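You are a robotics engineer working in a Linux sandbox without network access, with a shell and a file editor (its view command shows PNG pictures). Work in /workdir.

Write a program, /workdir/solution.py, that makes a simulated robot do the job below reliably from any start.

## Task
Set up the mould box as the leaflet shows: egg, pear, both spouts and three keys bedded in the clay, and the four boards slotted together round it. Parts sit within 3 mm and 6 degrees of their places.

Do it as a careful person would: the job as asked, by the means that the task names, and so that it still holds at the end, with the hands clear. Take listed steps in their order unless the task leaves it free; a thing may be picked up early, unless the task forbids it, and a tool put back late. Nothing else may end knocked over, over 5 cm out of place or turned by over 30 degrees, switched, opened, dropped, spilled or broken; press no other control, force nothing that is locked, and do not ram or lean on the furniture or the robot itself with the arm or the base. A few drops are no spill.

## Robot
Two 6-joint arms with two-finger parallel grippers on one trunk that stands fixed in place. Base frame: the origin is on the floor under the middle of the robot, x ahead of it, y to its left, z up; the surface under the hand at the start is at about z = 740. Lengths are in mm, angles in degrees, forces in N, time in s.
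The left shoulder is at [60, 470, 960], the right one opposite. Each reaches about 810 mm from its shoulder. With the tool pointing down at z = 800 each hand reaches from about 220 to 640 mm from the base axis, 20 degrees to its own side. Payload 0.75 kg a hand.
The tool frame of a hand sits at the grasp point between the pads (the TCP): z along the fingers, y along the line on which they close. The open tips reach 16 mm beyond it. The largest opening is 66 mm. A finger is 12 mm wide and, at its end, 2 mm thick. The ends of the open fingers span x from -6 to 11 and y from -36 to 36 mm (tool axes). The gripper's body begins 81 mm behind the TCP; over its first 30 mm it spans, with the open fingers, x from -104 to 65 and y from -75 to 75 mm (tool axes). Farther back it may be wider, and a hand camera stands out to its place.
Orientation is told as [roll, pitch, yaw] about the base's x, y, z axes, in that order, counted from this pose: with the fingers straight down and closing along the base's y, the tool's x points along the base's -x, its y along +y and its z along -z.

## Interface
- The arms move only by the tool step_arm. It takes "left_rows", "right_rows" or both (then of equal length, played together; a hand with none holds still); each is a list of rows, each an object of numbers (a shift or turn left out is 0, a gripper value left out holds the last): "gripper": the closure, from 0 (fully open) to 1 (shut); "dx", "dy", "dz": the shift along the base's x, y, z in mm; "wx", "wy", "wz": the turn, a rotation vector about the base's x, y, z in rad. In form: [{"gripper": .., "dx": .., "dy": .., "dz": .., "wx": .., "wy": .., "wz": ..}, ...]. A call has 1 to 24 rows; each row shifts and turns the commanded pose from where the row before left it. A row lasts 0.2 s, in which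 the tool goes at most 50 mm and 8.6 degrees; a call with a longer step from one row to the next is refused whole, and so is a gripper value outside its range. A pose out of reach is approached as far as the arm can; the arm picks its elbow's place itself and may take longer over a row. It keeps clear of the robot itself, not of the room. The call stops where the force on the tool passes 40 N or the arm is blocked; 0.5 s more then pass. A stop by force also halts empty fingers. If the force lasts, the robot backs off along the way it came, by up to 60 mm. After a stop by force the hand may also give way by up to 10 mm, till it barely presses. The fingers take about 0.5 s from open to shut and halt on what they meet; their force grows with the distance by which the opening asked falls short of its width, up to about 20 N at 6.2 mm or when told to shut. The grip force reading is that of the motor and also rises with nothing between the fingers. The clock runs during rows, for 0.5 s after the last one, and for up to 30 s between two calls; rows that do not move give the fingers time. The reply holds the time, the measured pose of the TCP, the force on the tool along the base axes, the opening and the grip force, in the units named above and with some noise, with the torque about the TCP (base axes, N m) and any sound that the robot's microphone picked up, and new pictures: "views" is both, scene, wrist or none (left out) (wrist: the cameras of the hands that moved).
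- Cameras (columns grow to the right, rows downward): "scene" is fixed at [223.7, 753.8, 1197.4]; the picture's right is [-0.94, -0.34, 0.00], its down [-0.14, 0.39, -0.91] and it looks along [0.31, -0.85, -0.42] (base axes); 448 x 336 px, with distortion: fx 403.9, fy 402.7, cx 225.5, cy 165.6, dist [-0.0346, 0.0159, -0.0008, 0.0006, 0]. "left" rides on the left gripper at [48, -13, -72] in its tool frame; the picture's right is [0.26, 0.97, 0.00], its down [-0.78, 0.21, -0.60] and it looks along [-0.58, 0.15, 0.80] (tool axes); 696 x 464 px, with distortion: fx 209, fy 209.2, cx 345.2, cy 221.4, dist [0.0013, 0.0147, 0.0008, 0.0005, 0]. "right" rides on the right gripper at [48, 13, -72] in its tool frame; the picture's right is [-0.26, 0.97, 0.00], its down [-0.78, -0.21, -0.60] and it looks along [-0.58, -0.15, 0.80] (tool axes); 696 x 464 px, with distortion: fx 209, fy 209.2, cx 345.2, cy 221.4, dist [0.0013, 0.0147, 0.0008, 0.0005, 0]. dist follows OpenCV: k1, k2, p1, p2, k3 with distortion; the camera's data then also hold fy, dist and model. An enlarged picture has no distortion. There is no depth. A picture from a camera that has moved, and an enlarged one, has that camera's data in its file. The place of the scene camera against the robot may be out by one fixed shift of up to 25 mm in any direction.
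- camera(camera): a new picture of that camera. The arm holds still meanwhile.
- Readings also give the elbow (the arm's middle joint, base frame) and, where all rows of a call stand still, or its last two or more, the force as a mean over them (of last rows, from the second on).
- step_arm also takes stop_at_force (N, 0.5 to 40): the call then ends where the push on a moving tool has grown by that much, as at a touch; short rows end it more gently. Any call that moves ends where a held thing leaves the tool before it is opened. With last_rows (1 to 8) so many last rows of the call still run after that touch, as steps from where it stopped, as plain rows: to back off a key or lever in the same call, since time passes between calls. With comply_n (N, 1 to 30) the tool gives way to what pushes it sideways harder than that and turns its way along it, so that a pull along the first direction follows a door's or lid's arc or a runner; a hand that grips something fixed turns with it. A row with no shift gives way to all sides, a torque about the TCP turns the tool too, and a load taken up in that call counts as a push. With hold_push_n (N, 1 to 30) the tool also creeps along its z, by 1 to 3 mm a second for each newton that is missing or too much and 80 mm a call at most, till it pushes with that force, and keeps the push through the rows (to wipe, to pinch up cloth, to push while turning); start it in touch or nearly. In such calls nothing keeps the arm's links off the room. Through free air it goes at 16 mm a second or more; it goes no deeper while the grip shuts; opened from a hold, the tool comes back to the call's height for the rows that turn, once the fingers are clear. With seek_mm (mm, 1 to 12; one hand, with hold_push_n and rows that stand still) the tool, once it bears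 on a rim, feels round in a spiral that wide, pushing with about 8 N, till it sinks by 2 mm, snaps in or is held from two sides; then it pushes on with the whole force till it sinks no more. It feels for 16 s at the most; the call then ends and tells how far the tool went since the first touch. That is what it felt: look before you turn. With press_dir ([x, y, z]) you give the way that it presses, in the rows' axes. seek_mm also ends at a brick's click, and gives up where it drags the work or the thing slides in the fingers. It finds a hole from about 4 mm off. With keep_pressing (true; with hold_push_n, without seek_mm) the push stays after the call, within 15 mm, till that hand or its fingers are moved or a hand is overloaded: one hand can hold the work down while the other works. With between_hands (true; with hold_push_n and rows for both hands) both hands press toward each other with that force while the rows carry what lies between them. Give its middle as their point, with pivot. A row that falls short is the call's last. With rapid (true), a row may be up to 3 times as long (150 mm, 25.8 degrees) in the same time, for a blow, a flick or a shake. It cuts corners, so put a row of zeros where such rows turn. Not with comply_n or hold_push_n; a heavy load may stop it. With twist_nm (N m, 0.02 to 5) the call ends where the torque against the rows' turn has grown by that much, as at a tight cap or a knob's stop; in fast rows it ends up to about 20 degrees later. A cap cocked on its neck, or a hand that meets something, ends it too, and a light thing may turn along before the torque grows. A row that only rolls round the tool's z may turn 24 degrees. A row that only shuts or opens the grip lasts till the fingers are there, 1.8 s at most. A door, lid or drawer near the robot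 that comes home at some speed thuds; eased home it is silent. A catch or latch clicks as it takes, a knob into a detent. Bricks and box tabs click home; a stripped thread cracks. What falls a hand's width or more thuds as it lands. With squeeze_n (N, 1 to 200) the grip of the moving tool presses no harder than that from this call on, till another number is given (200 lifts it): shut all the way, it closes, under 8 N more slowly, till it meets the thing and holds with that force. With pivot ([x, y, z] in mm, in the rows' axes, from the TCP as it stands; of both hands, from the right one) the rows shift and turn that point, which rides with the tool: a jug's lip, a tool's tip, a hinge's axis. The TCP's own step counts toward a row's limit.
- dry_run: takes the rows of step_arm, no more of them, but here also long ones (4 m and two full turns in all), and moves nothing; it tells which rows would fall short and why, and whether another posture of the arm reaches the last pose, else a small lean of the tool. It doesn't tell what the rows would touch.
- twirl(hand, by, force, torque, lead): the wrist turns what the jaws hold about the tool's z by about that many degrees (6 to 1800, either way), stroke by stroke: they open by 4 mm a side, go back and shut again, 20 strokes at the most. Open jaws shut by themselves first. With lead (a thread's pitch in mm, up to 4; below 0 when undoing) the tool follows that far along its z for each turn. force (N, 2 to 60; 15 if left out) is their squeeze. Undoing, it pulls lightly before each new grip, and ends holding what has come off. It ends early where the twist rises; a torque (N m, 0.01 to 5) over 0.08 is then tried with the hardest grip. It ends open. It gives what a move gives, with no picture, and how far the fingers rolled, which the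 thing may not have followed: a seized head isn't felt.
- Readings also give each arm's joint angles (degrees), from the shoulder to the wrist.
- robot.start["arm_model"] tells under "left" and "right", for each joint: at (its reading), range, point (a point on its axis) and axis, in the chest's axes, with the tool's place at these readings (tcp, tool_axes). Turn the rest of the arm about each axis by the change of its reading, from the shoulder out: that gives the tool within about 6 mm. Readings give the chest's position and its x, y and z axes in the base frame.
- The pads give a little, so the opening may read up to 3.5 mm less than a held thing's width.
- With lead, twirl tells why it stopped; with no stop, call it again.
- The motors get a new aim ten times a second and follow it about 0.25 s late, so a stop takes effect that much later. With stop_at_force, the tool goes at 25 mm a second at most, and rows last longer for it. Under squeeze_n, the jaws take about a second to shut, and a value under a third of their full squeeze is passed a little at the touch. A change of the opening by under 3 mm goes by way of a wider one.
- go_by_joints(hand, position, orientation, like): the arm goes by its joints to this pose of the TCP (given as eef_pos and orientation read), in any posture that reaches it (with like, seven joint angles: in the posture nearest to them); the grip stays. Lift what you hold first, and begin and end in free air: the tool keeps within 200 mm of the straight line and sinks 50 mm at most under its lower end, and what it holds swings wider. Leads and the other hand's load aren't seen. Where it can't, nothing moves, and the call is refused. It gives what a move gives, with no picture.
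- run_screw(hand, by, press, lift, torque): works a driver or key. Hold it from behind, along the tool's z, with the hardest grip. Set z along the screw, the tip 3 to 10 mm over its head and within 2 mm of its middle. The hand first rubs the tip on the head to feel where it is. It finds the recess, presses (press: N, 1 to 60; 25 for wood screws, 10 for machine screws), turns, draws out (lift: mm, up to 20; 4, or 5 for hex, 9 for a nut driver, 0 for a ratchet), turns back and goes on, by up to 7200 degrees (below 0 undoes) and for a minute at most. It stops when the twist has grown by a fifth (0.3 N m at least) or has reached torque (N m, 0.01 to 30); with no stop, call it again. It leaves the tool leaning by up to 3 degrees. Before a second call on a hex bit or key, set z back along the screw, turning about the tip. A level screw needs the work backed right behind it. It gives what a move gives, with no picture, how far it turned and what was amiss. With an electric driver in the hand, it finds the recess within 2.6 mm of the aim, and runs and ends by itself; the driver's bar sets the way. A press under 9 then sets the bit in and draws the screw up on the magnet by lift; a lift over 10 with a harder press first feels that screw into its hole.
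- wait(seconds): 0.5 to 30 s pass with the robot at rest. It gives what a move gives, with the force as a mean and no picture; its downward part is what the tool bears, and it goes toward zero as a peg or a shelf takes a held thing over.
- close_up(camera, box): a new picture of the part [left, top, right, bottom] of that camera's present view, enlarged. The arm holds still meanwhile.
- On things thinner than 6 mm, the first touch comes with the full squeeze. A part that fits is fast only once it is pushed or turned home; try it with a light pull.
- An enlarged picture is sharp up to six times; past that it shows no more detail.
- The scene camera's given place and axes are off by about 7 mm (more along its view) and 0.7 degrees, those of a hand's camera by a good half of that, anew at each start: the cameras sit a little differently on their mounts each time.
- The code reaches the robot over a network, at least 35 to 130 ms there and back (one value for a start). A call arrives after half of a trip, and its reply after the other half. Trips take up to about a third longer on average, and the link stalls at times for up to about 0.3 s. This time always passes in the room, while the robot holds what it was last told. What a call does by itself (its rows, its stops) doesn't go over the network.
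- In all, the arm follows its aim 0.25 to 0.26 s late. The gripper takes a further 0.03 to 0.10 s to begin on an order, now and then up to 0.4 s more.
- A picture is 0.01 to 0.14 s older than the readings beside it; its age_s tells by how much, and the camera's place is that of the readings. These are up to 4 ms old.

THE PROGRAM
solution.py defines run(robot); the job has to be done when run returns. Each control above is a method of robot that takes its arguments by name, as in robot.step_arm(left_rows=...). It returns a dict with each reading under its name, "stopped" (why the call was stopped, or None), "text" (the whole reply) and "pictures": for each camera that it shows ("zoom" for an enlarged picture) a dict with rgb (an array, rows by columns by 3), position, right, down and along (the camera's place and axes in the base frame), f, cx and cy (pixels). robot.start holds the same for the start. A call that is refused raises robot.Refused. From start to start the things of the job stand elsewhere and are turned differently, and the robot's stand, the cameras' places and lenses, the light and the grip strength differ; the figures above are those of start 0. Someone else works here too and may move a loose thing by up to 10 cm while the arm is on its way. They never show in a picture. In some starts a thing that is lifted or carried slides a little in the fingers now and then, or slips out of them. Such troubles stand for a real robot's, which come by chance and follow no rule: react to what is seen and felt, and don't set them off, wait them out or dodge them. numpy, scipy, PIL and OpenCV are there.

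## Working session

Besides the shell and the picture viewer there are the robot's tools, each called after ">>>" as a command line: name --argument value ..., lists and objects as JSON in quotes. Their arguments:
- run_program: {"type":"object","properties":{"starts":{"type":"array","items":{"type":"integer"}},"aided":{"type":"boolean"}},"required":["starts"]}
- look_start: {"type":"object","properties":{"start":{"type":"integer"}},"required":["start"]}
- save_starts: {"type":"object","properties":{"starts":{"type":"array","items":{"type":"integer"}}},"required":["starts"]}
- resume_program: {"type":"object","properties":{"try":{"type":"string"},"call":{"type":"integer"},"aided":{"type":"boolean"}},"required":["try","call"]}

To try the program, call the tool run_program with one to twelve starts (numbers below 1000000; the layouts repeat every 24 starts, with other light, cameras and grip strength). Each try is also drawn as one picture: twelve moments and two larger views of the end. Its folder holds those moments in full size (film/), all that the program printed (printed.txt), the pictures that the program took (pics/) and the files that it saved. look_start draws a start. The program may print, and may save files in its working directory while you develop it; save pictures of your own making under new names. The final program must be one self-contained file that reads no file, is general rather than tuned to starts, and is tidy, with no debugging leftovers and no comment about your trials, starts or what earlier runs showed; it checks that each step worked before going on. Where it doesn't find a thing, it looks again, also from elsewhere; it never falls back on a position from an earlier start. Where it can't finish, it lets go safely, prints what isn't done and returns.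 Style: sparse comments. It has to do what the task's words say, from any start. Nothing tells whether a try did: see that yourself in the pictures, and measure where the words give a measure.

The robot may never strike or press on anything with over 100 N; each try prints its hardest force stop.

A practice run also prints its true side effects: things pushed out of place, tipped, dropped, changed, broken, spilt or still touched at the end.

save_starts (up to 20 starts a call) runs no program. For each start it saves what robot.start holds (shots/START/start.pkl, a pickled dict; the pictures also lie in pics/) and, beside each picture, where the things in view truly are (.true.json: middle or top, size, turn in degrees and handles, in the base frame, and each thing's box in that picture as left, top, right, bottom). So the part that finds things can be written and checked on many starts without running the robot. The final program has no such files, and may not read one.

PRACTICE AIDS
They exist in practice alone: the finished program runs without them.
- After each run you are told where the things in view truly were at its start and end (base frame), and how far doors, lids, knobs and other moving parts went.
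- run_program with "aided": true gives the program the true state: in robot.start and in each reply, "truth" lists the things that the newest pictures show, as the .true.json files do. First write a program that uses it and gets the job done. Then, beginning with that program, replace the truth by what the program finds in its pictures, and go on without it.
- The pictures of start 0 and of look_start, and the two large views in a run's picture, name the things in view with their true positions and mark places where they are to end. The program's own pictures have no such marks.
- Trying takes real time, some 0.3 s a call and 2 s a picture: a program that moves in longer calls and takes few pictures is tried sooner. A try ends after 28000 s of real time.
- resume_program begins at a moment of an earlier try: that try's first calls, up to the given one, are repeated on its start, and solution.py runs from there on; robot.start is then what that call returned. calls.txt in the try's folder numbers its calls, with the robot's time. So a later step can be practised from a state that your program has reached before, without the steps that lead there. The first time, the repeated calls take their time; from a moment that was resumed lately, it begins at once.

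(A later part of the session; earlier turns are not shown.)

```bash
cd /workdir; cat dev/p9_job.py
```

```text
# --------------------------------------------------------------------- the job

REGRASP = 5.0
BEDDED = sum(STOCK[kind] for kind in PARTS)
# The way down into a place, as (outward, up) from it and the lower edge's outward swing.
# A long board feels its way along the clay; a short one swings past the clay's edge.
DESCENT = {"key": [(0, 14, 0), (0, -1, 0)],
           "long": [(3.5, 50, 0), (3.5, 22, 0), (-2.8, 20.5, 0), (-2.2, 11, 0), (-0.3, 6, 0), (0, 0, 0)],
           "short": [(0.3, 88, 0), (0.3, 44, 0), (0.5, 35, 0), (0.8, 32, 3), (0.8, 22, 3), (0.5, 14, 0), (0.3, -1, 0)]}
# How far the mould or the rack may be drawn nearer and how much askew, and what speaks against it.
DRAWS = [(0, 0, 0)] + [(distance, turn * DEG, cost + 2 * bool(turn)) for distance, cost in ((38, 4), (80, 9), (120, 12)) for turn in (0, -20, 20)]


class Job(World):

    # Planning

    def spots(self, kind):
        """Poses on free table in which a thing can be left for a new grip."""
        room = cv2.distanceTransform(np.uint8(self.free & ~covered(self.bodies(), 6)), cv2.DIST_L2, 5) * CELL
        if kind in BOARDS:
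            rests = ([(flat(0, 0, yaw * DEG, HIGH / 2), 22) for yaw in range(0, 180, 30)]
                     + [(frame(THICK / 2 * Z, rot(Z * yaw * DEG) @ LYING), 56) for yaw in range(0, 360, 90)])
        else:
            rests = [(resting(height * Z, toward * DEG, rise), PARTS[kind].size + 22)
                     for height, rise in RESTS[kind] for toward in range(0, 1 if abs(rise) > 1 else 360, 30)]
        poses = []
        for rest, needed in rests:
            steps = np.outer(np.linspace(-90, 90, 7) * (kind in BOARDS), rest[:2, 0] / CELL).round().astype(int)
            cramped = np.min([np.roll(room, step, (0, 1)) for step in steps], 0) < needed
            for wanted in ((330, 0), (400, -220), (400, 220)):
                cost = norm(GRID - wanted) + 1e4 * cramped
                if cost.min() < 200:
                    poses.append(shifted(rest, np.r_[GRID[np.unravel_index(cost.argmin(), cost.shape)], TABLE]))
        return poses

    def stations(self, index, aside):
        """Where a thing may go next, its place first: the poses, each grasp's cost there, and the cost from there on."""
        kind, place = PLACES[index]
        bodies = self.bodies(self.occupant(index))
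        poses = [self.mould.pose @ place] + (self.spots(kind) if aside else [])
        table = np.array([np.concatenate([rate_grasps(arm.hand, kind, pose, bodies, True)[0] for arm in self.arms]) for pose in poses])
        table[0] += 99 * np.tile(by_tab(kind, grasps(kind)[0]), 2)
        legs = (table[:, None] + table).min(-1) + REGRASP
        onward = np.r_[0, legs[1:, 0]]
        onward[1:] = (legs + onward)[1:].min(1)
        return poses, table, onward

    def plan(self, index):
        """The hand, the thing and the tool's frame to take it with, and the stations for its way."""
        kind = PLACES[index][0]
        things = [self.occupant(index)] if self.occupant(index) else [t for t in self.things if t.kind == kind and t.place is None]
        if self.lacking(kind):
            raise Trouble(f"a {kind} was not found")
        picks = [[rate_grasps(arm.hand, kind, thing.pose, self.bodies(thing), False) for arm in self.arms] for thing in things]
        costs, frames = (np.array([np.concatenate([rated[k] for rated in pick]) for pick in picks]) for k in (0, 1))
        for T in self.tried:
            alike = (frames[..., :3, :3] * T[:3, :3]).sum((-1, -2)) - 3
            costs += 4 * np.exp(4 * alike) * (norm(frames[..., :3, 3] - T[:3, 3]) < 30)
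        for aside in (False, True):
            stations = _, table, onward = self.stations(index, aside)
            total = costs + np.minimum((table + onward[:, None]).min(0), 90)
            if total.min() < REGRASP + 4:
                break
        if not np.isfinite(table[0].min()):
            raise Trouble(f"no hand can reach the {kind}'s place")
        if not np.isfinite(total.min()):
            if things[0].slot is None and things[0].place is None:
                self.dislodge(things[0])
            for thing in things:
                self.forget(thing)
            raise Trouble(f"no hand can take the {kind}")
        which, grasp = np.unravel_index(total.argmin(), total.shape)
        self.detail = total.min()
        return self.arms[2 * grasp // total.shape[1]], things[which], frames[which, grasp], stations

    def delivery(self, arm, poses, onward):
        """For the grip as it is: the best station's cost and number, the thing's turn there and how much higher to let go."""
        kind = arm.held.kind
        frames = np.reshape(poses, (-1, 1, 4, 4)) @ turns(kind, 4) @ arm.grasp
        cost, raised = rate(arm.hand, kind, frames, self.bodies(), True)
        cost = cost + onward[:, None] + 0.15 * abs(inverse(arm.hand, frames)[0] - arm.goal).max(-1)
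        if not np.isfinite(cost).any():
            raise Trouble(f"the {kind} can't be put down as it is held")
        station, turn = np.unravel_index(cost.argmin(), cost.shape)
        return station, turns(kind, 4)[turn], raised[station, turn]

    # Handling

    def holds(self, arm):
        width = PINCH[arm.held.kind][1]
        return 0.55 * width - 1 < arm.gap < 1.3 * width + 6

    def check_grip(self, arm):
        if not self.holds(arm):
            raise Trouble(f"the {arm.held.kind} is not in the hand")

    def reach(self, arm, T):
        arm.move(backed(T, 42))
        arm.arrive(backed(T, 30), T[:3, 2], 1.6)
        arm.move(T, step=5)

    def close_in(self, arm, thing, T):
        """Bring the open fingers round a thing, after a new look at it."""
        kind, grasp = thing.kind, inv(thing.pose) @ T
        self.go(arm, backed(T, 60), TAB + 5 if by_tab(kind, grasp) else PINCH[kind][1] + (24 if kind in BOARDS else 14))
        self.refit(arm, thing)
        if stride(thing.pose @ grasp, T, 15, 12 * DEG) > 1:
            raise Trouble(f"the {kind} has moved")
        self.reach(arm, thing.pose @ grasp)
        return thing.pose @ grasp

    def look_at_held(self, arm):
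        return arm.look() if arm.held.kind in BOARDS else arm.look_at(apply(arm.pose, 10 * Z), arm.held.shape.size + 10)

    def pick(self, arm, thing, T):
        self.tried.append(T)
        T = self.close_in(arm, thing, T)
        grasp = inv(thing.pose) @ arm.pose @ frame((inv(arm.pose) @ T)[1, 3] * Y)
        arm.grip(0, 4)
        arm.held, arm.grasp, arm.taken = thing, grasp, grasp
        thing.place, thing.seated, thing.proven, thing.doubted, thing.pressed = None, None, False, False, False
        self.check_grip(arm)
        arm.move(lifted(arm.pose, 30 if thing.kind in PARTS or thing.slot is not None else 45), step=4)
        self.check_grip(arm)
        self.filled, thing.slot = [slot for slot in self.filled if slot != thing.slot], None
        self.fit_held(arm, [self.look_at_held(arm)])
        arm.taken = arm.grasp

    def withdraw(self, arm, wider):
        if wider:
            arm.grip(arm.gap + wider, 2)
        arm.follow(arm.straight(backed(arm.pose, 12), step=3) + [arm.joints(backed(arm.pose, back)) for back in (18, 26, 34)], hold=0)
        arm.move(backed(arm.target, 24), step=12, gap=OPEN)

    def release(self, arm, place=None):
        thing = arm.held
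        thing.pose, thing.place, arm.held = arm.pose @ inv(arm.grasp), place, None
        self.withdraw(arm, 4.5 if by_tab(thing.kind, arm.grasp) else 16 if thing.kind in BOARDS else 8)

    def lower(self, arm, stages, slack=4.8, along=0 * X):
        """Go down in short steps, keeping the place true `along`; false if the thing meets something before the end."""
        start, back = arm.target, 0 * X
        for stage in stages:
            count = int(stride(start, stage, 10, 1)) + 1
            for T in (blend(start, stage, (i + 1) / count) for i in range(count)):
                arm.move(shifted(T, back), step=2.5)
                lag = (arm.pose - T)[:3, 3]
                if lag[2] > 6.5:
                    return arm.pose[2, 3] - stages[-1][2, 3] < slack
                if T[2, 3] - stages[-1][2, 3] > 44 and lag[2] < 2.5:
                    arm.learn()
                else:
                    back = back - 0.5 * (lag @ along) * along
            start = stage
        return lag[2] < slack

    def set_aside(self, arm, pose, raised):
        thing, standing = arm.held, abs(pose[2, 2]) > 0.9
        self.go(arm, lifted(pose @ arm.grasp, 25))
        self.check_grip(arm)
        with contextlib.suppress(Trouble):
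            self.fit_held(arm, [self.look_at_held(arm)])
        T = lifted(pose @ arm.grasp, -2 if standing else raised)
        arm.arrive(lifted(T, 16), -Z, 1.6)
        self.lower(arm, [T])
        self.release(arm)
        thing.pose = frame([*thing.pose[:2, 3], pose[2, 3]], pose[:3, :3])

    def lay_down(self, arm):
        """Put a thing on free table as it comes, as low as the hand can."""
        thing, spots = arm.held, [pose[:3, 3] for pose in self.spots(arm.held.kind)]
        hand, load = np.r_[HOUSING_POINTS, finger_points(round(arm.gap) + 8)], apply(inv(arm.grasp), thing.shape.tips)
        frames = np.array([frame(at - R @ inv(arm.grasp)[:3, 3], R) for at in spots[::3] for R in attitudes()]).reshape(-1, 4, 4)
        frames = lifted(frames, -clearance(frames, np.r_[hand, with_margin(load, 0)], []))
        poses = frames @ inv(arm.grasp)
        cost = (poses[:, 2, 3] / 2 + 20 * abs(poses[:, 2, 2]) * (thing.kind in PARTS) + strain(arm.hand, frames) + strain(arm.hand, lifted(frames, 40))
                + 99 * (clearance(frames, np.r_[hand, with_margin(load, 0)], self.bodies(), 0) < 10))
        if not np.isfinite(cost).any():
            raise Trouble(f"there is no room to put the {thing.kind} down")
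        T = frames[cost.argmin()]
        self.go(arm, lifted(T, 30))
        self.lower(arm, [T])
        self.release(arm)
        self.forget(thing)

    def aim_for(self, index, mould):
        """A place's pose; for a short board, that of the slots as they stand."""
        kind, place = PLACES[index]
        poses = [inv(self.mould.pose) @ t.pose for t in self.riders(self.mould) if t.kind == "long"]
        if kind == "short" and len(poses) == 2:
            side = np.sign(place[0, 3])
            ends = [apply(pose, (side * np.sign(pose[0, 0]) * SHORT_AT, 0, 20)) for pose in poses]
            ends = [np.r_[side * max(side * x, SHORT_AT - 0.8), y, place[2, 3]] for x, y, _ in ends]
            place = frame(np.mean(ends, 0), rot(Z * wrap(heading(ends[1] - ends[0]) - np.pi / 2, np.pi)) @ ACROSS)
        return mould @ place

    def insert(self, arm, index, turn, raised):
        kind, place = PLACES[index]
        way = DESCENT.get(kind, [(0, raised + 10, 0), (0, -1, 0)])

        def tools(mould):
            goal, outward = self.aim_for(index, mould) @ turn, mould[:3, :3] @ unit(place[:3, 3] * [1, 1, 0])
            return [frame(goal[:3, 3] + out * outward + (max(up, raised - 1) if raised else up) * Z,
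                          rot(np.cross(outward, Z) * swing * DEG) @ goal[:3, :3]) @ arm.grasp for out, up, swing in way]

        self.go(arm, lifted(tools(self.mould.pose)[0], 0 if kind == "short" else 8))
        failures, settled = 0, 0
        for _ in range(20):
            self.check_grip(arm)
            if failures or kind in BOARDS:
                self.watch(arm)
            view = arm.look()
            mould = self.sight_mould(view)
            self.fit_held(arm, [view if kind in BOARDS else self.look_at_held(arm)] + self.from_aside(arm, mould))
            hover, *stages = tools(shifted(mould, 1.3 * (failures > 1) * rot(2.4 * failures * Z)[0]))
            miss = (arm.pose @ inv(arm.grasp))[:3, 3] - (hover @ inv(arm.grasp))[:3, 3]
            self.detail = miss, stride(arm.pose, hover, np.inf, DEG)
            if norm(miss[:2]) > 15:
                self.go(arm, lifted(hover, 8))
                continue
            if settled < 1 or settled < 4 and (norm(miss[:2]) > 1.4 or stride(arm.pose, hover, np.inf, (2 if kind in BOARDS else 3) * DEG) > 1):
                settled += 1
                arm.arrive(hover, -Z, 0.8, 6)
                if kind not in ("egg", "pear"):
                    continue
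            if self.lower(arm, stages, 10 if kind in BOARDS else 7.8 if kind == "key" else 5.5, mould[:3, 0] * (kind == "long")):
                return self.release(arm, index)
            arm.move(hover, step=4)
            failures, settled = failures + 1, 0
            if failures == 7:
                break
        raise Trouble(f"the {kind} doesn't go into its place")

    # Sliding things

    def shove(self, point, way, distance, top, moving):
        """Push with the shut fingertips, which meet the thing at the point and no more than `top` above it."""
        frames = np.tile(np.eye(4), (len(attitudes()), 1, 1))
        tips = (finger_points(0)[:, :3] - [PAD_X, 0, TIP]) @ attitudes().transpose(0, 2, 1)
        rise = -tips[..., 2].min(1)
        tips[..., 2] += rise[:, None]
        lead = np.where(tips[..., 2] < top, tips @ way, -np.inf).max(1)
        frames[:, :3, :3] = attitudes()
        frames[:, :3, 3] = point - attitudes() @ [PAD_X, 0, TIP] + np.outer(rise, Z) - np.outer(lead, way)
        starts, ends = frame(-10 * way) @ frames, frame(distance * way) @ frames
        points = np.r_[HOUSING_POINTS, finger_points(0)]
        staying = [body for body in self.bodies() if not any(body[1] is thing.pose for thing in moving)]
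        room = np.minimum(clearance(starts, points, self.bodies()), clearance(ends, points, staying))
        cost = beyond(lead, 0, 6) + beyond(np.arccos(-attitudes()[:, 2, 2]), 0, 35 * DEG) + np.where(room > -0.5, beyond(-room, -1, 1), np.inf)
        costs = np.array([cost + np.max([strain(arm.hand, T) for T in (lifted(starts, 50), starts, ends)], 0)
                          + 0.4 * abs(inverse(arm.hand, starts)[0] - arm.goal).max(1) for arm in self.arms])
        if not np.isfinite(costs.min()):
            raise Trouble("no hand can push there")
        which, best = np.unravel_index(costs.argmin(), costs.shape)
        arm = self.arms[which]
        self.go(arm, lifted(starts[best], 50), 0)
        arm.move(lifted(starts[best], 30))
        arm.arrive(lifted(starts[best], 20), -Z, 1.6)
        if not self.lower(arm, [starts[best]]):
            raise Trouble("the fingers met something on their way down")
        arm.slide(ends[best])
        arm.move(shifted(arm.pose, 3 * Z - 8 * way), step=3, hold=0)
        arm.move(lifted(arm.target, 55), step=12)
        arm.grip(OPEN)
        return arm

    def press(self, thing):
        """Bed a part that sits high or tilted by a push on its higher end."""
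        thing.pressed, thing.seated, axis = True, None, thing.pose[:3, 2]
        along = 0.65 * thing.shape.size * np.sign(axis[2])
        top = thing.shape.size * axis if thing.kind == "key" else along * axis + thing.shape.radius(along) * Z
        return self.shove(thing.pose[:3, 3] + top, -Z, 5, 11, [thing])

    def dislodge(self, thing):
        """Push a fallen thing the way that gives it most room."""
        middle, points = thing.pose[:3, 3], apply(thing.pose, thing.shape.tips)

        def merit(way):
            room = clearance(frame(2 * Z) @ np.array([frame(t * way) for t in range(0, 41, 8)]), with_margin(points, 0), self.bodies(thing), 0)
            return min(room[-1], 25) + 5 * min(room.min() - room[0], 0) - 0.15 * abs(middle[0] + 40 * way[0] - 400)

        for way in sorted((rot(Z * turn * DEG)[0] for turn in range(0, 360, 20)), key=merit)[:-9:-1]:
            with contextlib.suppress(Trouble):
                return self.shove(middle + ((points - middle) @ way).min() * way - 2 * Z, way, 40, 11, [thing])

    def drag(self, arm, base, shift, dip=0):
        """Draw the base along by what is between the fingers."""
        start = arm.pose
        arm.slide(shifted(start, shift), dip)
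        moved = (arm.pose - start)[:3, 3] * [1, 1, 0]
        arm.trim = np.zeros(6)
        arm.move(arm.pose)
        self.relocate(base, shifted(base.pose, moved))

    def best_draw(self, base, way, burden):
        """The shift of the mould or the rack that eases the work most and meets least on its way."""
        moving = [base, *self.riders(base)]
        points = with_margin(np.concatenate([apply(t.pose, t.shape.edges[::4, :3]) for t in moving]), 0)
        staying = [body for body in self.bodies() if not any(body[1] is t.pose for t in moving)]
        best = np.inf, None
        for distance, turn, cost in DRAWS:
            shift = distance * rot(Z * turn) @ way
            for shape, pose in staying:
                room = clearance(np.array([frame(t * shift) for t in np.linspace(0, 1, 7)]), points, [(shape, pose)], 0)
                cost += (room.min() < min(room[0] - 2, 8)) * (4 if isinstance(shape, Turned) else 30)
            if cost < best[0]:
                best = min(best, (cost + burden(shift), shift), key=lambda option: option[0])
            self.detail = log("draw", base.kind, distance, turn / DEG, cost, best[0])
        return best[1]

    def draw_mould(self):
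        """Draw the mould nearer if its far side is hard to reach; true if it isn't."""
        def burden(shift):
            pose, taker, total = shifted(self.mould.pose, shift), self.arms[int(self.rack.pose[1, 3] < 0)], 0
            bodies = [(MOULD, pose), PLATFORM]
            for kind, place in PLACES[BEDDED:]:
                total += min(40, *(rate_grasps(arm.hand, kind, pose @ place, bodies, True)[0].min() + REGRASP * (arm is not taker)
                                   for arm in self.arms))
                bodies.append((BOARDS[kind], pose @ place))
            return total

        side = min((X, -X, Y, -Y), key=lambda side: self.mould.pose[0, :3] @ side)
        shift = self.best_draw(self.mould, self.mould.pose[:3, :3] @ side, burden)
        if not shift.any():
            return True
        holds, gap, cost = hooks(side)
        frames = self.mould.pose @ holds
        cost = cost + beyond(np.arccos(-frames[:, 2, 2]), 0, 35 * DEG) + 99 * (clearance(frames, HOUSING_POINTS, self.bodies()) < 0)
        costs = np.array([cost + np.max([strain(arm.hand, frame(step) @ frames) for step in (0 * Z, 60 * Z, shift)], 0) for arm in self.arms])
        if not np.isfinite(costs.min()):
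            raise Trouble("no hand can draw the mould")
        which, best = np.unravel_index(costs.argmin(), costs.shape)
        arm, goal = self.arms[which], self.mould.pose[:3, 3] + shift
        self.detail = log("hook", arm.hand, side, costs.min(), tool(frames[best]), six(holds[best]))
        self.go(arm, backed(frames[best], 60), gap)
        pose = self.sight_mould(arm.look())
        if norm(pose[:3, 3] + shift - goal) > 15:
            return False
        self.reach(arm, pose @ holds[best])
        self.drag(arm, self.mould, shift + 4 * unit(shift), 12)
        arm.move(shifted(arm.target, -3 * unit(shift)), hold=0)
        self.withdraw(arm, 0)
        self.sight_mould(arm.look())
        return norm(self.mould.pose[:3, 3] - goal) < 25

    def draw_rack(self):
        """Draw the rack nearer if a board in it is hard to reach; true if none is."""
        boards = self.riders(self.rack)

        def costs(board, shift):
            others = [(t.shape, shifted(t.pose, shift)) for t in boards if t is not board] + [PLATFORM]
            rated = [rate_grasps(arm.hand, board.kind, shifted(board.pose, shift), others, False) for arm in self.arms]
            return [np.concatenate([part[k] for part in rated]) for k in (0, 1)]

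        shift = self.best_draw(self.rack, self.rack.pose[:3, 1] * -np.sign(self.rack.pose[0, 1]),
                               lambda shift: sum(min(costs(board, shift)[0].min(), 40) for board in boards))
        if not shift.any():
            return True
        board = max(boards, key=lambda board: board.pose[:3, 3] @ shift)
        cost, frames = costs(board, 0 * X)
        cost = cost + costs(board, shift)[0] + (apply(inv(board.pose), frames[:, :3, 3])[:, 0] / 12)**2
        if not np.isfinite(cost.min()):
            return True
        arm = self.arms[2 * cost.argmin() // len(cost)]
        self.close_in(arm, board, frames[cost.argmin()])
        arm.grip(0, 4)
        self.drag(arm, self.rack, shift)
        self.withdraw(arm, 7)
        self.refit(arm, board)

    def restore_rack(self):
        """Push the rack back if it was drawn far; true once it is near where it stood."""
        rack, back = self.rack, (self.rack_home - self.rack.pose)[:3, 3]
        if norm(back) < 40:
            return True
        side = -Y * np.sign(rack.pose[:3, 1] @ back)
        way = -rack.pose[:3, :3] @ side
        self.shove(apply(rack.pose, 84.3 * side + 15 * Z), way, back @ way - 8, 12, [rack])
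        self.relocate(rack, shifted(rack.pose, (back @ way - 8) * way))
        if not self.sight_rack(rack.pose):
            raise Trouble("the rack doesn't show clearly")

    # Checking

    def measure(self, arm, thing, wide, aside, mould):
        """The fit of a thing in its place, with the mould at this pose; the true place is preferred."""
        (kind, place), move = PLACES[thing.place], mould @ inv(self.mould.pose)
        guess = nearest_turn(kind, mould @ place, thing.pose)
        others = [(shape, lifted(move @ pose, -(shape is MOULD and kind in PARTS))) for shape, pose in self.bodies(thing)]
        if kind in BOARDS:
            views, sigma, rivals = [wide] + aside, [2, 1, 1.5, 0.02, 0.012, 0.01], [lifted(guess, 8)]
        else:
            views, sigma = [arm.look_at(guess[:3, 3], thing.shape.size + 18)] + aside, [2, 2, 1.5, 0.03, 0.03, 1e-3]
            rivals = [guess @ frame(out * Z) for out in ((5, 10) if kind == "spout" else (5,))]
        fit = best_fit(views, thing.shape, [guess], sigma, 6, others)
        if fit.support < 0.88:
            rival = best_fit(views, thing.shape, rivals + [move @ thing.pose], sigma, 6, others)
            fit = rival if rival.support > fit.support + 0.05 else fit
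        self.detail = views
        return fit

    def inspect(self, arm, things):
        """Judge things that have been put in their places; in doubt they are left for another look."""
        wide = arm.look()
        mould = self.sight_mould(wide)
        aside = self.from_aside(arm, mould)
        for thing in things:
            (kind, place), fit = PLACES[thing.place], self.measure(arm, thing, wide, aside, mould)
            shift, turn = offset(Thing(kind, inv(mould) @ fit.pose), place)
            plan = shift[:2] * {"long": (1, 0.5), "short": (0.6, 0.8)}.get(kind, 1)
            error = max(norm(plan) / 2.6, abs(shift[2] - 0.6) / 2.5, turn / ((5 + thing.pressed) * DEG))
            limit = 1.5 if thing.proven else 1.15 if thing.doubted else 1
            if fit.support > 0.5 and error < limit or thing.proven and fit.seen < 2 * thing.shape.size:
                thing.seated, thing.proven, thing.doubted = True, True, False
                along = np.clip(shift @ place[:3, 0], -2.5, 2.5) * (kind in BOARDS)
                thing.pose = self.mould.pose @ place @ frame(along * X)
            elif not thing.doubted and (fit.support < 0.85 or error < 2):
                thing.seated, thing.doubted = None, True
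            elif fit.support > 0.6:
                thing.seated, thing.proven, thing.doubted = False, False, False
                thing.pose = self.mould.pose @ inv(mould) @ fit.pose
            else:
                self.forget(thing)
            self.detail = self.detail_hook(thing, fit, self.detail, shift, turn)
        if self.lost:
            raise Trouble(f"the {self.lost[0].kind} is not in its place")

    def survey(self, things):
        self.inspect(self.face(apply(self.mould.pose, 40 * Z), 230), things)

    # The whole

    def advance(self, index):
        """One step toward filling a place; true once it is filled."""
        thing, (kind, place) = self.occupant(index), PLACES[index]
        while thing and thing.seated is None:
            self.survey([thing])
        if thing and thing.seated:
            self.tried = []
            return True
        if thing and kind in PARTS:
            shift, turn = offset(thing, self.mould.pose @ place)
            x, y, z = shift @ self.mould.pose[:3, :3]
            if kind == "spout" and abs(x) < 4 and y > 1 and z < 3 and turn < 15 * DEG:
                thing.seated = None
                point = apply(self.mould.pose, place[:3, 3] + [0, y + 13.6, 1.5])
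                return self.inspect(self.shove(point, -self.mould.pose[:3, 1], y + 2.2, 11, [thing]), [thing])
            if np.hypot(x, y) < 4 and not thing.pressed:
                return self.inspect(self.press(thing), [thing])
        arm, thing, T, (poses, _, onward) = self.plan(index)
        self.pick(arm, thing, T)
        onward[0] = 99 * by_tab(kind, arm.grasp)
        station, turn, raised = self.delivery(arm, poses, onward)
        if station:
            self.set_aside(arm, poses[station] @ turn, raised)
        else:
            self.insert(arm, index, turn, raised)
            self.inspect(arm, [thing])

    def put_away(self, arm):
        """Free a hand that still has a thing."""
        thing = arm.held
        if not self.holds(arm):
            arm.held, thing.slot = None, None
            self.forget(thing)
            return
        if arm.pose[2, 3] < TABLE + (170 if thing.kind in BOARDS else 80):
            arm.follow(np.linspace(arm.goal, arm.raised(arm.goal, 50), 9)[1:])
        poses = self.spots(thing.kind)
        try:
            station, turn, raised = self.delivery(arm, poses, np.zeros(len(poses)))
        except Trouble:
            return self.lay_down(arm)
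        self.set_aside(arm, poses[station] @ turn, raised)

    def recover(self):
        for arm in self.arms:
            arm.unsure = True
            if arm.held:
                self.put_away(arm)
            if arm.pose[2, 3] < TABLE + 95:
                arm.grip(arm.gap + 6)
                arm.follow(np.linspace(arm.goal, arm.raised(arm.goal, 50), 9)[1:])

    def regroup(self):
        self.recover()
        self.take_stock()
        return True

    def persist(self, step, *arguments, tries=14):
        """Repeat a step till it tells that it is done, clearing up after each mishap."""
        trouble = None
        for _ in range(tries):
            try:
                if trouble:
                    self.regroup()
                    trouble = None
                if step(*arguments):
                    return
            except (Trouble, self.robot.Refused) as error:
                trouble = error
                print(f"Trying again: {error}")
                self.detail = troubled(error)
        raise Trouble(trouble or "it would not come right")

    def complete(self, count):
        """Fill the first so many places, and see that all of them hold."""
        for index in range(count):
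            self.persist(self.advance, index)
        self.survey(self.riders(self.mould))
        while doubted := [thing for thing in self.riders(self.mould) if thing.seated is None]:
            self.survey(doubted)
        return all(self.occupant(index) and self.occupant(index).seated for index in range(count))

    def attempt(self, step):
        """A step that only eases the work or tidies up, so the job goes on without it."""
        try:
            self.persist(step, tries=3)
        except Trouble as error:
            print(f"Left as it is: {error}")
            self.persist(self.regroup, tries=2)

    def work(self):
        if not self.mould:
            self.take_stock(self.calibrate())
            self.detail = checkpoint(self, "a")
        if not self.riders(self.mould):
            self.attempt(self.draw_mould)
        if not self.occupant(BEDDED):
            self.persist(self.complete, BEDDED, tries=4)
            self.detail = checkpoint(self, "b")
            self.attempt(self.draw_rack)
        self.persist(self.complete, len(PLACES), tries=4)
        self.detail = checkpoint(self, "z")
        self.attempt(self.restore_rack)

    def stand_down(self):
        """Put down what is still held, and take the hands away."""
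        for step in (self.recover, self.recover, *[functools.partial(self.park, arm) for arm in self.arms]):
            with contextlib.suppress(Trouble, self.robot.Refused):
                step()


def run(robot):
    job = Job(robot)
    try:
        job.work()
    except (Trouble, robot.Refused) as error:
        print(f"Giving up: {error}")
    job.stand_down()
    missing = [kind for index, (kind, _) in enumerate(PLACES) if not (job.occupant(index) and job.occupant(index).seated)]
    print(f"Not in place: {', '.join(missing)}" if missing else "The mould box is set up.")
```

```bash
cd /workdir; cat dev/p8_world.py
```

```text
# ------------------------------------------------------ what the robot knows

# Where the hands look out from: x, y to the hand's own side, z, and the lean.
LOOKOUTS = ((340, 230, 1030, 0), (500, 230, 1020, 5), (520, 300, 1000, 25), (300, 430, 1000, -10),
            (400, 60, 1030, 10), (280, 150, 1000, -20), (500, 480, 1000, 15))
PARK = (330, 450, 1150, 15)
CLAY_MIDDLE = frame(40 * Z)
STOCK = collections.Counter(kind for kind, _ in PLACES)


class World:
    def __init__(self, robot):
        self.robot, self.arms = robot, [Arm(robot, hand) for hand in HANDS]
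        self.arms[0].other, self.arms[1].other = self.arms[::-1]
        self.mould, self.rack, self.rack_home, self.filled = None, None, None, [0, 1, 2, 3]
        data = robot.start["pictures"]["scene"]
        self.scene, self.scene_cast, self.scene_known = camera_frame(data), colour_cast(data["rgb"]), False
        self.things, self.fixtures, self.free = [], [PLATFORM], np.zeros(GRID.shape[:2], bool)
        self.lost, self.missed, self.eyes, self.tried = [], [], [], []

    def bodies(self, skip=None):
        held = [arm.held for arm in self.arms]
        return [t.body for t in (self.mould, self.rack, *self.things) if t and t is not skip and t not in held] + self.fixtures

    def riders(self, base):
        return [t for t in self.things if (t.place if base is self.mould else t.slot) is not None]

    def relocate(self, base, pose):
        for thing in self.riders(base):
            thing.pose = pose @ inv(base.pose) @ thing.pose
        base.pose = pose

    def forget(self, thing):
        """Give up a thing that is no longer where it was seen; with a board in the rack, at first the whole rack."""
        if thing.slot is None or thing.slot in self.missed:
            self.lost.append(thing)
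            self.filled = [slot for slot in self.filled if slot != thing.slot]
        else:
            self.rack = None
            self.missed.append(thing.slot)
        self.things = [t for t in self.things if t is not thing and (self.rack or t.slot is None)]

    def occupant(self, index):
        return next((thing for thing in self.things if thing.place == index), None)

    def admit(self, kind, pose):
        """Take note of a thing that has been found, which may be in a place of its kind."""
        thing = Thing(kind, pose)
        for index, (wanted, place) in enumerate(PLACES):
            shift, turn = offset(thing, self.mould.pose @ place)
            if wanted == kind and not self.occupant(index) and norm(shift) < 13 and turn < 20 * DEG:
                thing.place = index
        self.things.append(thing)

    def post(self, arm, x, y, z, lean):
        return frame((x, y * np.sign(SHOULDER[arm.hand][1]), z), hand_axes(0, lean * DEG))

    def park(self, arm):
        home = self.post(arm, *PARK)
        if norm(arm.target[:3, 3] - home[:3, 3]) > 20:
            arm.travel(home, self.bodies())

    def go(self, arm, T, gap=None):
        other = arm.other
        side, at = np.sign(SHOULDER[other.hand][1]), other.target[:3, 3]
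        if side * (at[1] - T[1, 3]) < 330 or side * at[1] < 200 or at[2] < 950:
            self.park(other)
        arm.travel(T, self.bodies(), gap)

    # Calibration

    def find_fingers(self, arm):
        """Correct the camera's place on the hand by where it sees the open fingers."""
        for lookout in LOOKOUTS:
            view = arm.look_at(apply(arm.pose, 2 * Z), 42)
            view.blockers = []
            fit = best_fit([view], fingers(view.gap), [view.tool @ frame(step) for step in (0 * X, 4 * X, -4 * X, 4 * Z, -4 * Z)],
                           [4, 4, 4, 0.005, 0.005, 0.005], 10)
            if fit.support > 0.6:
                arm.mount = inv(fit.pose) @ view.pose
                return
            self.go(arm, self.post(arm, *lookout))
        raise Trouble(f"the {arm.hand} camera doesn't show its fingers")

    def built(self):
        """The mould with what is known to sit in it."""
        return Group([(MOULD, np.eye(4))] + [(t.shape, inv(self.mould.pose) @ t.pose) for t in self.riders(self.mould) if t.seated])

    def fit_mould(self, view, guesses, rough=False):
        blockers = [t.body for t in self.things if not t.seated]
        sigma, reach = ([15, 15, 15, 0.05, 0.05, 0.07], 35) if rough else ([3, 3, 3, 0.012, 0.012, 0.015], 8)
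        return best_fit([view], self.built(), guesses, sigma, reach, blockers, 40, 2 if rough else 0.7)

    def search_mould(self, view):
        guesses = [pose @ frame(R=rot(Z * turn * np.pi / 2)) for pose in match_pattern([view], MOULD_PATTERN, 1) for turn in range(4)]
        return self.fit_mould(view, guesses, True) if guesses else None

    def solve(self, sightings):
        """The joints' zero errors, and the mould's place on the table, that explain all sightings of it."""
        def adopt(x):
            for arm, part in zip(self.arms, x[3:].reshape(2, 12)):
                arm.offsets, arm.extra = part[:6], nudge(part[6:])
            return flat(*x[:3])

        def misses(x):
            back = inv(adopt(x) @ CLAY_MIDDLE)
            return np.concatenate([weight @ as_six(back @ arm.frame_at(q) @ arm.mount @ seen) for arm, q, seen, weight in sightings]
                                  + [x[3:] / scale[3:]])

        scale = np.r_[20, 20, 0.05, np.tile(np.r_[np.array([1.5, 1, 1.5, 3, 3, 4]) * DEG, 1, 1, 2, [0.5 * DEG] * 3], 2)]
        start = np.r_[self.mould.pose[:2, 3], heading(self.mould.pose[:3, 0]),
                      np.concatenate([np.r_[arm.offsets, as_six(arm.extra)] for arm in self.arms])]
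        self.mould.pose = adopt(least_squares(misses, start, x_scale=scale, loss="soft_l1", f_scale=2.0, max_nfev=15).x)

    def calibrate(self):
        views = []
        for number, lookout in enumerate(LOOKOUTS):
            for arm in self.arms:
                self.go(arm, self.post(arm, *lookout), OPEN)
                if number == 0:
                    self.find_fingers(arm)
                views.append(arm.look())
            scene = Picture(self.robot.camera(camera="scene")["pictures"]["scene"], self.scene, self.scene_cast)
            scene.blockers = self.arms[0].limbs + self.arms[1].limbs
            guesses = match_pattern(views + [scene], MOULD_PATTERN, 1)
            if guesses:
                self.mould = Thing("mould", guesses[0])
                try:
                    return views + self.study_mould()
                except Trouble:
                    self.mould = None
        raise Trouble("the mould was not found")

    def study_mould(self):
        views, sightings, tall = [], [], [(solid(((0, 900), (-700, 700), (0, TABLE + 100))), np.eye(4))]
        self.fixtures += tall
        try:
            for arm in self.arms:
                tried, count = [arm.goal], 0
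                while count < 5:
                    frames, cost = viewpoints(arm, apply(self.mould.pose, 40 * Z), 240, self.bodies())
                    if len(tried) > count + 4 or not len(frames):
                        raise Trouble("the mould doesn't show clearly")
                    q = inverse(arm.hand, frames)[0]
                    novelty = np.min([norm((q - other) * [2, 2, 2, 1.5, 1.5, 0.5]) for other in tried], 0)
                    choice = (cost - 4 * np.minimum(novelty, 1.3) * (count > 0) + 0.4 * abs(q - arm.goal).max(1)**2
                              + 5 * (novelty < 0.3)).argmin()
                    self.go(arm, frames[choice])
                    tried.append(arm.goal)
                    view = arm.look()
                    fit = self.fit_mould(view, [self.mould.pose], True) if count else None
                    if not fit or fit.support < 0.68:
                        fit = self.search_mould(view)
                    views.append(view)
                    if fit and fit.support > 0.62:
                        if sightings and angle(fit.pose[:3, 0], self.mould.pose[:3, 0]) > 30 * DEG:
                            continue
                        noise = fit.covariance + np.diag(np.r_[[0.7] * 3, [0.2 * DEG] * 3]**2)
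                        sightings.append((arm, view.q, inv(view.pose) @ fit.pose @ CLAY_MIDDLE, np.linalg.inv(np.linalg.cholesky(noise))))
                        if len(sightings) == 1:
                            self.mould.pose = fit.pose
                        self.solve(sightings)
                        count += 1
        finally:
            self.fixtures.pop()
        return views

    # Taking stock

    def level_under(self, view, pixel):
        for height, half in ((CLAY_TOP, (CLAY_X, CLAY_Y)), (SLATE_TOP, (110, 100))):
            if (abs(apply(inv(self.mould.pose), view.on_level(pixel, TABLE + height + 10))[:2]) < half).all():
                return TABLE + height
        return TABLE

    def shows(self, arm, point, radius):
        eye = arm.pose @ arm.mount
        p = apply(inv(eye), point)
        ring = point + radius * np.r_[np.eye(3), -np.eye(3)]
        return (norm(p) < 430 and (abs(p[:2]) < p[2] * np.array([1.1, 0.85])).all() and eye[2, 3] - point[2] > 0.75 * norm(p)
                and not hidden(eye[:3, 3], ring, [(fingers(round(arm.gap)), arm.pose)], 2).any())

    def face(self, point, distance):
        """Bring the handiest camera to look at a point, from another side than the last few times."""
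        options = []
        for arm, far in itertools.product(self.arms, (distance, 1.4 * distance)):
            frames, cost = viewpoints(arm, point, far, self.bodies())
            if len(frames) and not arm.held:
                cost = cost + abs(inverse(arm.hand, frames)[0] - arm.goal).max(1) + (far > distance)
                for eye in self.eyes[-2:]:
                    cost += 3 * np.exp(-(norm((frames @ arm.mount)[:, :3, 3] - eye) / 70)**2)
                options.append((cost.min(), arm, frames[cost.argmin()]))
        if not options:
            raise Trouble("no hand can look there")
        _, arm, T = min(options, key=lambda option: option[0])
        self.go(arm, T, OPEN)
        self.eyes.append((T @ arm.mount)[:3, 3])
        return arm

    def identify(self, view, kind, point, blockers):
        pixels = [pixel for _, pixel in blobs(view, kind)] or [view.project(point)]
        pixel = min(pixels, key=lambda pixel: norm(pixel - view.project(point)))
        fit = fit_resting(view, kind, pixel, self.level_under(view, pixel), blockers)
        return fit if fit.support > 0.7 and fit.seen > 2.5 * PARTS[kind].size else None

    def examine(self, kind, point):
        """The small part at this point, if there is one; from nearer by unless it shows well from where a hand is."""
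        def look(arm):
            return self.identify(arm.look_at(point, PARTS[kind].size + 22), kind, point, self.bodies())

        fits = [look(arm) for arm in self.arms if self.shows(arm, point, PARTS[kind].size)]
        if not any(fit and fit.support > 0.88 for fit in fits):
            with contextlib.suppress(Trouble):
                fits.append(look(self.face(point, 240)))
        return max(filter(None, fits), key=lambda fit: fit.support, default=None)

    def lacking(self, kind):
        return STOCK[kind] - sum(thing.kind == kind for thing in self.things)

    def gather_parts(self, views, refuted, least):
        for kind in PARTS:
            clues = []
            for view in views if self.lacking(kind) else ():
                for weight, pixel in blobs(view, kind):
                    point = view.on_level(pixel, self.level_under(view, pixel) + (SPOUT_HIGH if kind == "spout" else RESTS[kind][0][0]))
                    if not hidden(view.eye, point[None], [t.body for t in self.things if t.kind in BOARDS], 8)[0]:
                        clues.append((weight, point))
            ranked = [(sum(w for w, other in clues if norm(other - point) < 18) + weight, point) for weight, point in clues]
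            for weight, point in sorted(ranked, key=lambda clue: -clue[0]):
                known = [t.pose[:3, 3] for t in self.things if t.kind == kind] + refuted[kind]
                if not self.lacking(kind) or weight < least or any(norm(point - other) < 22 for other in known):
                    continue
                fit = self.examine(kind, point)
                if fit and all(norm(fit.pose[:3, 3] - t.pose[:3, 3]) > 14 for t in self.things):
                    self.admit(kind, fit.pose)
                else:
                    refuted[kind].append(point)

    def fit_rack(self, view, guesses):
        """The rack with the boards that should be in it; it looks much the same one slot along, so that is tried too."""
        shape = Group([(RACK, np.eye(4))] + [(BOARDS[RACKED[slot][0]], RACKED[slot][1]) for slot in self.filled])
        others = [t.body for t in (self.mould, *self.things) if t.slot is None]
        fit = best_fit([view], shape, [near for pose in guesses for near in around(pose, 14)], [10, 10, 3, 0.01, 0.01, 0.07], 20, others, 70)
        for _ in range(2):
            rivals = [best_fit([view], shape, [fit.pose @ flat(0, y, turn, 0)], [3, 3, 2, 0.01, 0.01, 0.02], 6, others, 70)
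                      for y in (-46, 0, 46) for turn in (0, np.pi)]
            fit = max([fit] + rivals, key=lambda fit: fit.seen * (fit.support - 0.4))
        return fit

    def sight_rack(self, guess):
        """Look at the rack from above; true if it is about there."""
        for _ in range(2):
            view = self.face(apply(guess, 50 * Z), 320).look()
            fit = self.fit_rack(view, [guess] + match_pattern([view], rack_pattern(self.filled), 2))
            guess, moved = flat(*fit.pose[:2, 3], heading(fit.pose[:3, 0])), norm(fit.pose[:2, 3] - guess[:2, 3])
            if moved < 35 or fit.support < 0.4:
                break
        if fit.support < 0.5 or fit.seen < 400:
            return False
        self.rack = Thing("rack", guess)
        self.rack_home = guess if self.rack_home is None else self.rack_home
        self.things = [t for t in self.things if t.slot is None] + [Thing(RACKED[s][0], guess @ RACKED[s][1], s) for s in self.filled]
        return True

    def gather_boards(self, views):
        return self.rack or any(map(self.sight_rack, match_pattern(views, rack_pattern(self.filled), 2)))

    def fit_prop(self, view, shape, guesses):
        """Note where the model rest or the key block is in the way, if it shows at one of these poses."""
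        others = [body for body in self.bodies() if body[0] is not shape]
        fit = best_fit([view], shape, guesses, [6, 6, 2, 0.005, 0.005, 0.06], 14, others)
        if fit.support > 0.65 and fit.seen > 150:
            self.fixtures = [body for body in self.fixtures if body[0] is not shape] + [(shape, flat(*fit.pose[:2, 3], heading(fit.pose[:3, 0])))]
        self.detail = log("prop", shape is KEY_BLOCK, fit.support, fit.seen, six(fit.pose)), overlay("prop%d" % (shape is KEY_BLOCK), view, [fit])

    def gather_props(self, views):
        spouts = [t.pose for t in self.things if t.kind == "spout" and abs(t.pose[2, 3] - TABLE - SPOUT_HIGH) < 4]
        rests = [flat(*pose[:2, 3], heading(pose[:3, 2]) - np.pi / 2) @ frame((-x, -y, 0)) for pose in spouts for x, y, _ in SPOUT_STANDS]
        blocks = [pose for pose in match_pattern(views, BLOCK_PATTERN, 5) if pose[1, 3] * self.rack_home[1, 3] < 0]
        for shape, guesses in ((MODEL_REST, rests), (KEY_BLOCK, blocks[:1])):
            if guesses:
                with contextlib.suppress(Trouble):
                    self.fit_prop(self.face(np.mean(guesses, 0)[:3, 3], 300).look(), shape, guesses)

    def hunt(self, kind, point):
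        """Look from several sides for a thing that has fallen or been moved near this point."""
        wide, near, point = [], [], np.r_[point[:2], TABLE + 30]
        while len(wide) < min(len(near) + 2, 4):
            arm = self.face(point, 300 if kind in BOARDS else 250)
            wide.append(arm.look())
            for shape, pose in self.fixtures[1:]:
                self.fit_prop(wide[-1], shape, [pose])
            for pose in swarm(wide[-2:], kind, self.bodies(), self.free, 1):
                point = pose[:3, 3]
                near.append(arm.look_at(point, SHAPES[kind].size + 40))
                fit = fit_fallen(near[-2:], kind, self.bodies(), self.free) if len(near) > 1 else None
                self.detail = hunted(self, kind, near[-2:], fit, wide[-2:])
                if fit and fit.support > 0.8 - 0.1 * (len(wide) - 2):
                    return self.admit(kind, fit.pose)

    def complete_stock(self):
        return self.rack and not any(map(self.lacking, STOCK))

    def take_stock(self, earlier=()):
        """Look round till every thing of the job is known."""
        while self.lost:
            thing = self.lost.pop()
            self.hunt(thing.kind, thing.pose[:3, 3])
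        views, refuted = list(earlier), {kind: [] for kind in STOCK}
        for view in views:
            view.refresh()
        for number in range(bool(earlier), len(LOOKOUTS)):
            if self.complete_stock():
                break
            for arm in self.arms:
                self.go(arm, self.post(arm, *LOOKOUTS[number]), OPEN)
                views.append(arm.look())
            self.free |= np.any([from_above(view, "table", 0)[0] > 0.6 for view in views], 0)
            self.gather_boards(views)
            self.gather_parts(views, refuted, 0.9 if number < 3 else 0.4 if number < 6 else 0.1)
            for kind in STOCK if self.rack and number in (3, 6) else ():
                for pose in swarm(views[-6:], kind, self.bodies(), self.free, 2) if self.lacking(kind) else ():
                    if self.lacking(kind):
                        self.hunt(kind, pose[:3, 3])
        if earlier and self.rack:
            self.gather_props(views)

    # Close looks

    def spectacle(self, arm):
        return 0.55 * apply(self.mould.pose, 30 * Z) + 0.45 * (arm.pose[:3, 3] - 30 * Z)

    def watch(self, arm):
        """Bring the other hand's camera to where it sees this hand's load from the side, and the mould with it."""
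        other, point, bodies = arm.other, self.spectacle(arm), self.bodies() + arm.limbs + [arm.held.body]
        if other.watching or other.held:
            return
        found = [viewpoints(other, point, distance, bodies, slant) for distance in (340, 440) for slant in (0.45, 0.9)]
        frames, cost = (np.concatenate(part) for part in zip(*found))
        sights = point - (frames @ other.mount)[:, :3, 3]
        elbow, wrist, tip = arm.joint_points
        spine = np.r_[np.linspace(elbow, wrist, 6), np.linspace(wrist, tip, 5)]
        apart = np.min([norm((frames @ [0, 0, -back, 1])[:, None, :3] - spine).min(1) for back in (0, 100, 200)], 0)
        cost += (12 * (1 - abs(unit(sights) @ arm.pose[:3, 1]))**2 + norm(sights) / 150 + beyond(unit(sights)[:, 2], -0.6, 0.1)
                 + beyond(-apart, -300, 30) + 0.3 * abs(inverse(other.hand, frames)[0] - other.goal).max(1))
        cost[(apart < 240) | (frames[:, 2, 3] < TABLE + 130)] = np.inf
        if np.isfinite(cost).any():
            other.travel(frames[cost.argmin()], bodies, OPEN)
            other.watching = True
            self.detail = log("watch", cost.min(), apart[cost.argmin()], sights[cost.argmin()], tool(frames[cost.argmin()]))

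    def from_aside(self, arm, mould):
        """The watching hand's picture, or else the fixed camera's, placed so that the mould has this pose; none if it's hidden."""
        other = arm.other
        if other.watching:
            picture, limbs = other.look_at(self.spectacle(arm), 135), arm.limbs
        else:
            data = enlarge(self.robot, "scene", self.scene, apply(mould, 55 * Z), 85 if self.scene_known else 130)
            picture, limbs = Picture(data, self.scene, self.scene_cast), arm.limbs + other.limbs
        own, rough = picture.blockers, not (other.watching or self.scene_known)
        picture.blockers = own + limbs
        fit = self.fit_mould(picture, around(mould, 20 if rough else 4), rough)
        if fit.support < 0.54 or fit.seen < 350:
            return []
        move = mould @ inv(fit.pose)
        picture.pose, picture.blockers = move @ picture.pose, [(shape, move @ pose) for shape, pose in own] + limbs
        if not other.watching:
            self.scene, self.scene_known = picture.pose, True
        return [picture]

    def sight_mould(self, view):
        """The mould's pose as this view has it."""
        fit = self.fit_mould(view, around(self.mould.pose, 4))
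        if fit.support < 0.6:
            fit = max([fit, self.fit_mould(view, around(self.mould.pose, 25), True), self.search_mould(view) or fit],
                      key=lambda fit: fit.support)
        if fit.support < 0.55 or fit.seen < 150:
            raise Trouble("the mould doesn't show clearly")
        self.relocate(self.mould, flat(*apply(fit.pose, 40 * Z)[:2], heading(fit.pose[:3, 0])))
        return fit.pose

    def fit_held(self, arm, views):
        """Update how the hand holds its thing: much as it was taken, unless it shows to have slid."""
        thing, tool = arm.held, arm.pose
        about = tool @ frame((PAD_X, 0, TIP - 3))
        sigma, loose = [2, 0.5, 2, 0.012, 0.03, 0.05], [3, 0.7, 3, 0.05, 0.12, 0.12]
        if thing.kind in BOARDS and not by_tab(thing.kind, arm.grasp):
            sigma, loose = [1.5, 0.5, 1.5, 0.012, 0.02, 0.012], [5, 0.5, 5, 0.012, 0.1, 0.012]
        if thing.kind == "key":
            sigma[3:] = 0.006, 0.008, 0.02
        best = Fit(views, thing.shape, tool @ inv(arm.taken), sigma, 5, self.bodies(), about)
        for x, z, pitch in ((0, 0, 0), (0, 0, 0.2), (0, 0, -0.2), (0, 5, 0), (5, 0, 0), (-5, 0, 0), (0, 0, 0.45), (0, 0, -0.45)):
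            if best.support < 0.8:
                start = about @ nudge(np.array([x, 0, z, 0, pitch, 0])) @ inv(about) @ tool @ inv(arm.grasp)
                fit = Fit(views, thing.shape, start, loose, 10, self.bodies(), about)
                if fit.support > best.support + 0.06:
                    best, arm.taken = fit, inv(fit.pose) @ tool
        if best.support < 0.45:
            raise Trouble(f"the {thing.kind} doesn't show in the hand")
        thing.pose, arm.grasp = best.pose, inv(best.pose) @ tool
        return best

    def refit(self, arm, thing):
        """Look again at a thing that is to be picked up."""
        others = self.bodies(thing)
        if thing.kind in BOARDS:
            guesses = around(thing.pose, 6) + around(thing.pose, 14)[1:]
            sigma = [3, 2, 0.5, 0.02, 0.005, 0.02] if thing.pose[2, 2] > 0.999 else [3, 2, 3, 0.03, 0.03, 0.03]
            fit = best_fit([arm.look()], thing.shape, guesses, sigma, 8, others, enough=0.75)
            fit = fit if fit.support > 0.5 else None
        else:
            view = arm.look_at(thing.pose[:3, 3], thing.shape.size + 22)
            fit = self.identify(view, thing.kind, thing.pose[:3, 3], others)
            if not fit or fit.support < 0.9:
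                guesses = [thing.pose] + ([frame(fit.pose[:3, 3], thing.pose[:3, :3])] if fit else [])
                local = best_fit([view], thing.shape, guesses, [3, 3, 3, 0.08, 0.08, 1e-3], 6, others)
                fit = local if local.support > (fit.support - 0.04 if fit else 0.62) else fit
        if not fit:
            self.forget(thing)
            raise Trouble(f"the {thing.kind} is not where it was")
        pose = nearest_turn(thing.kind, fit.pose, thing.pose)
        if thing.slot is not None:
            rack = pose @ inv(RACKED[thing.slot][1])
            self.relocate(self.rack, flat(*rack[:2, 3], heading(rack[:3, 0])))
        thing.pose = pose
        self.detail = log("refit support", fit.support, fit.seen)
```

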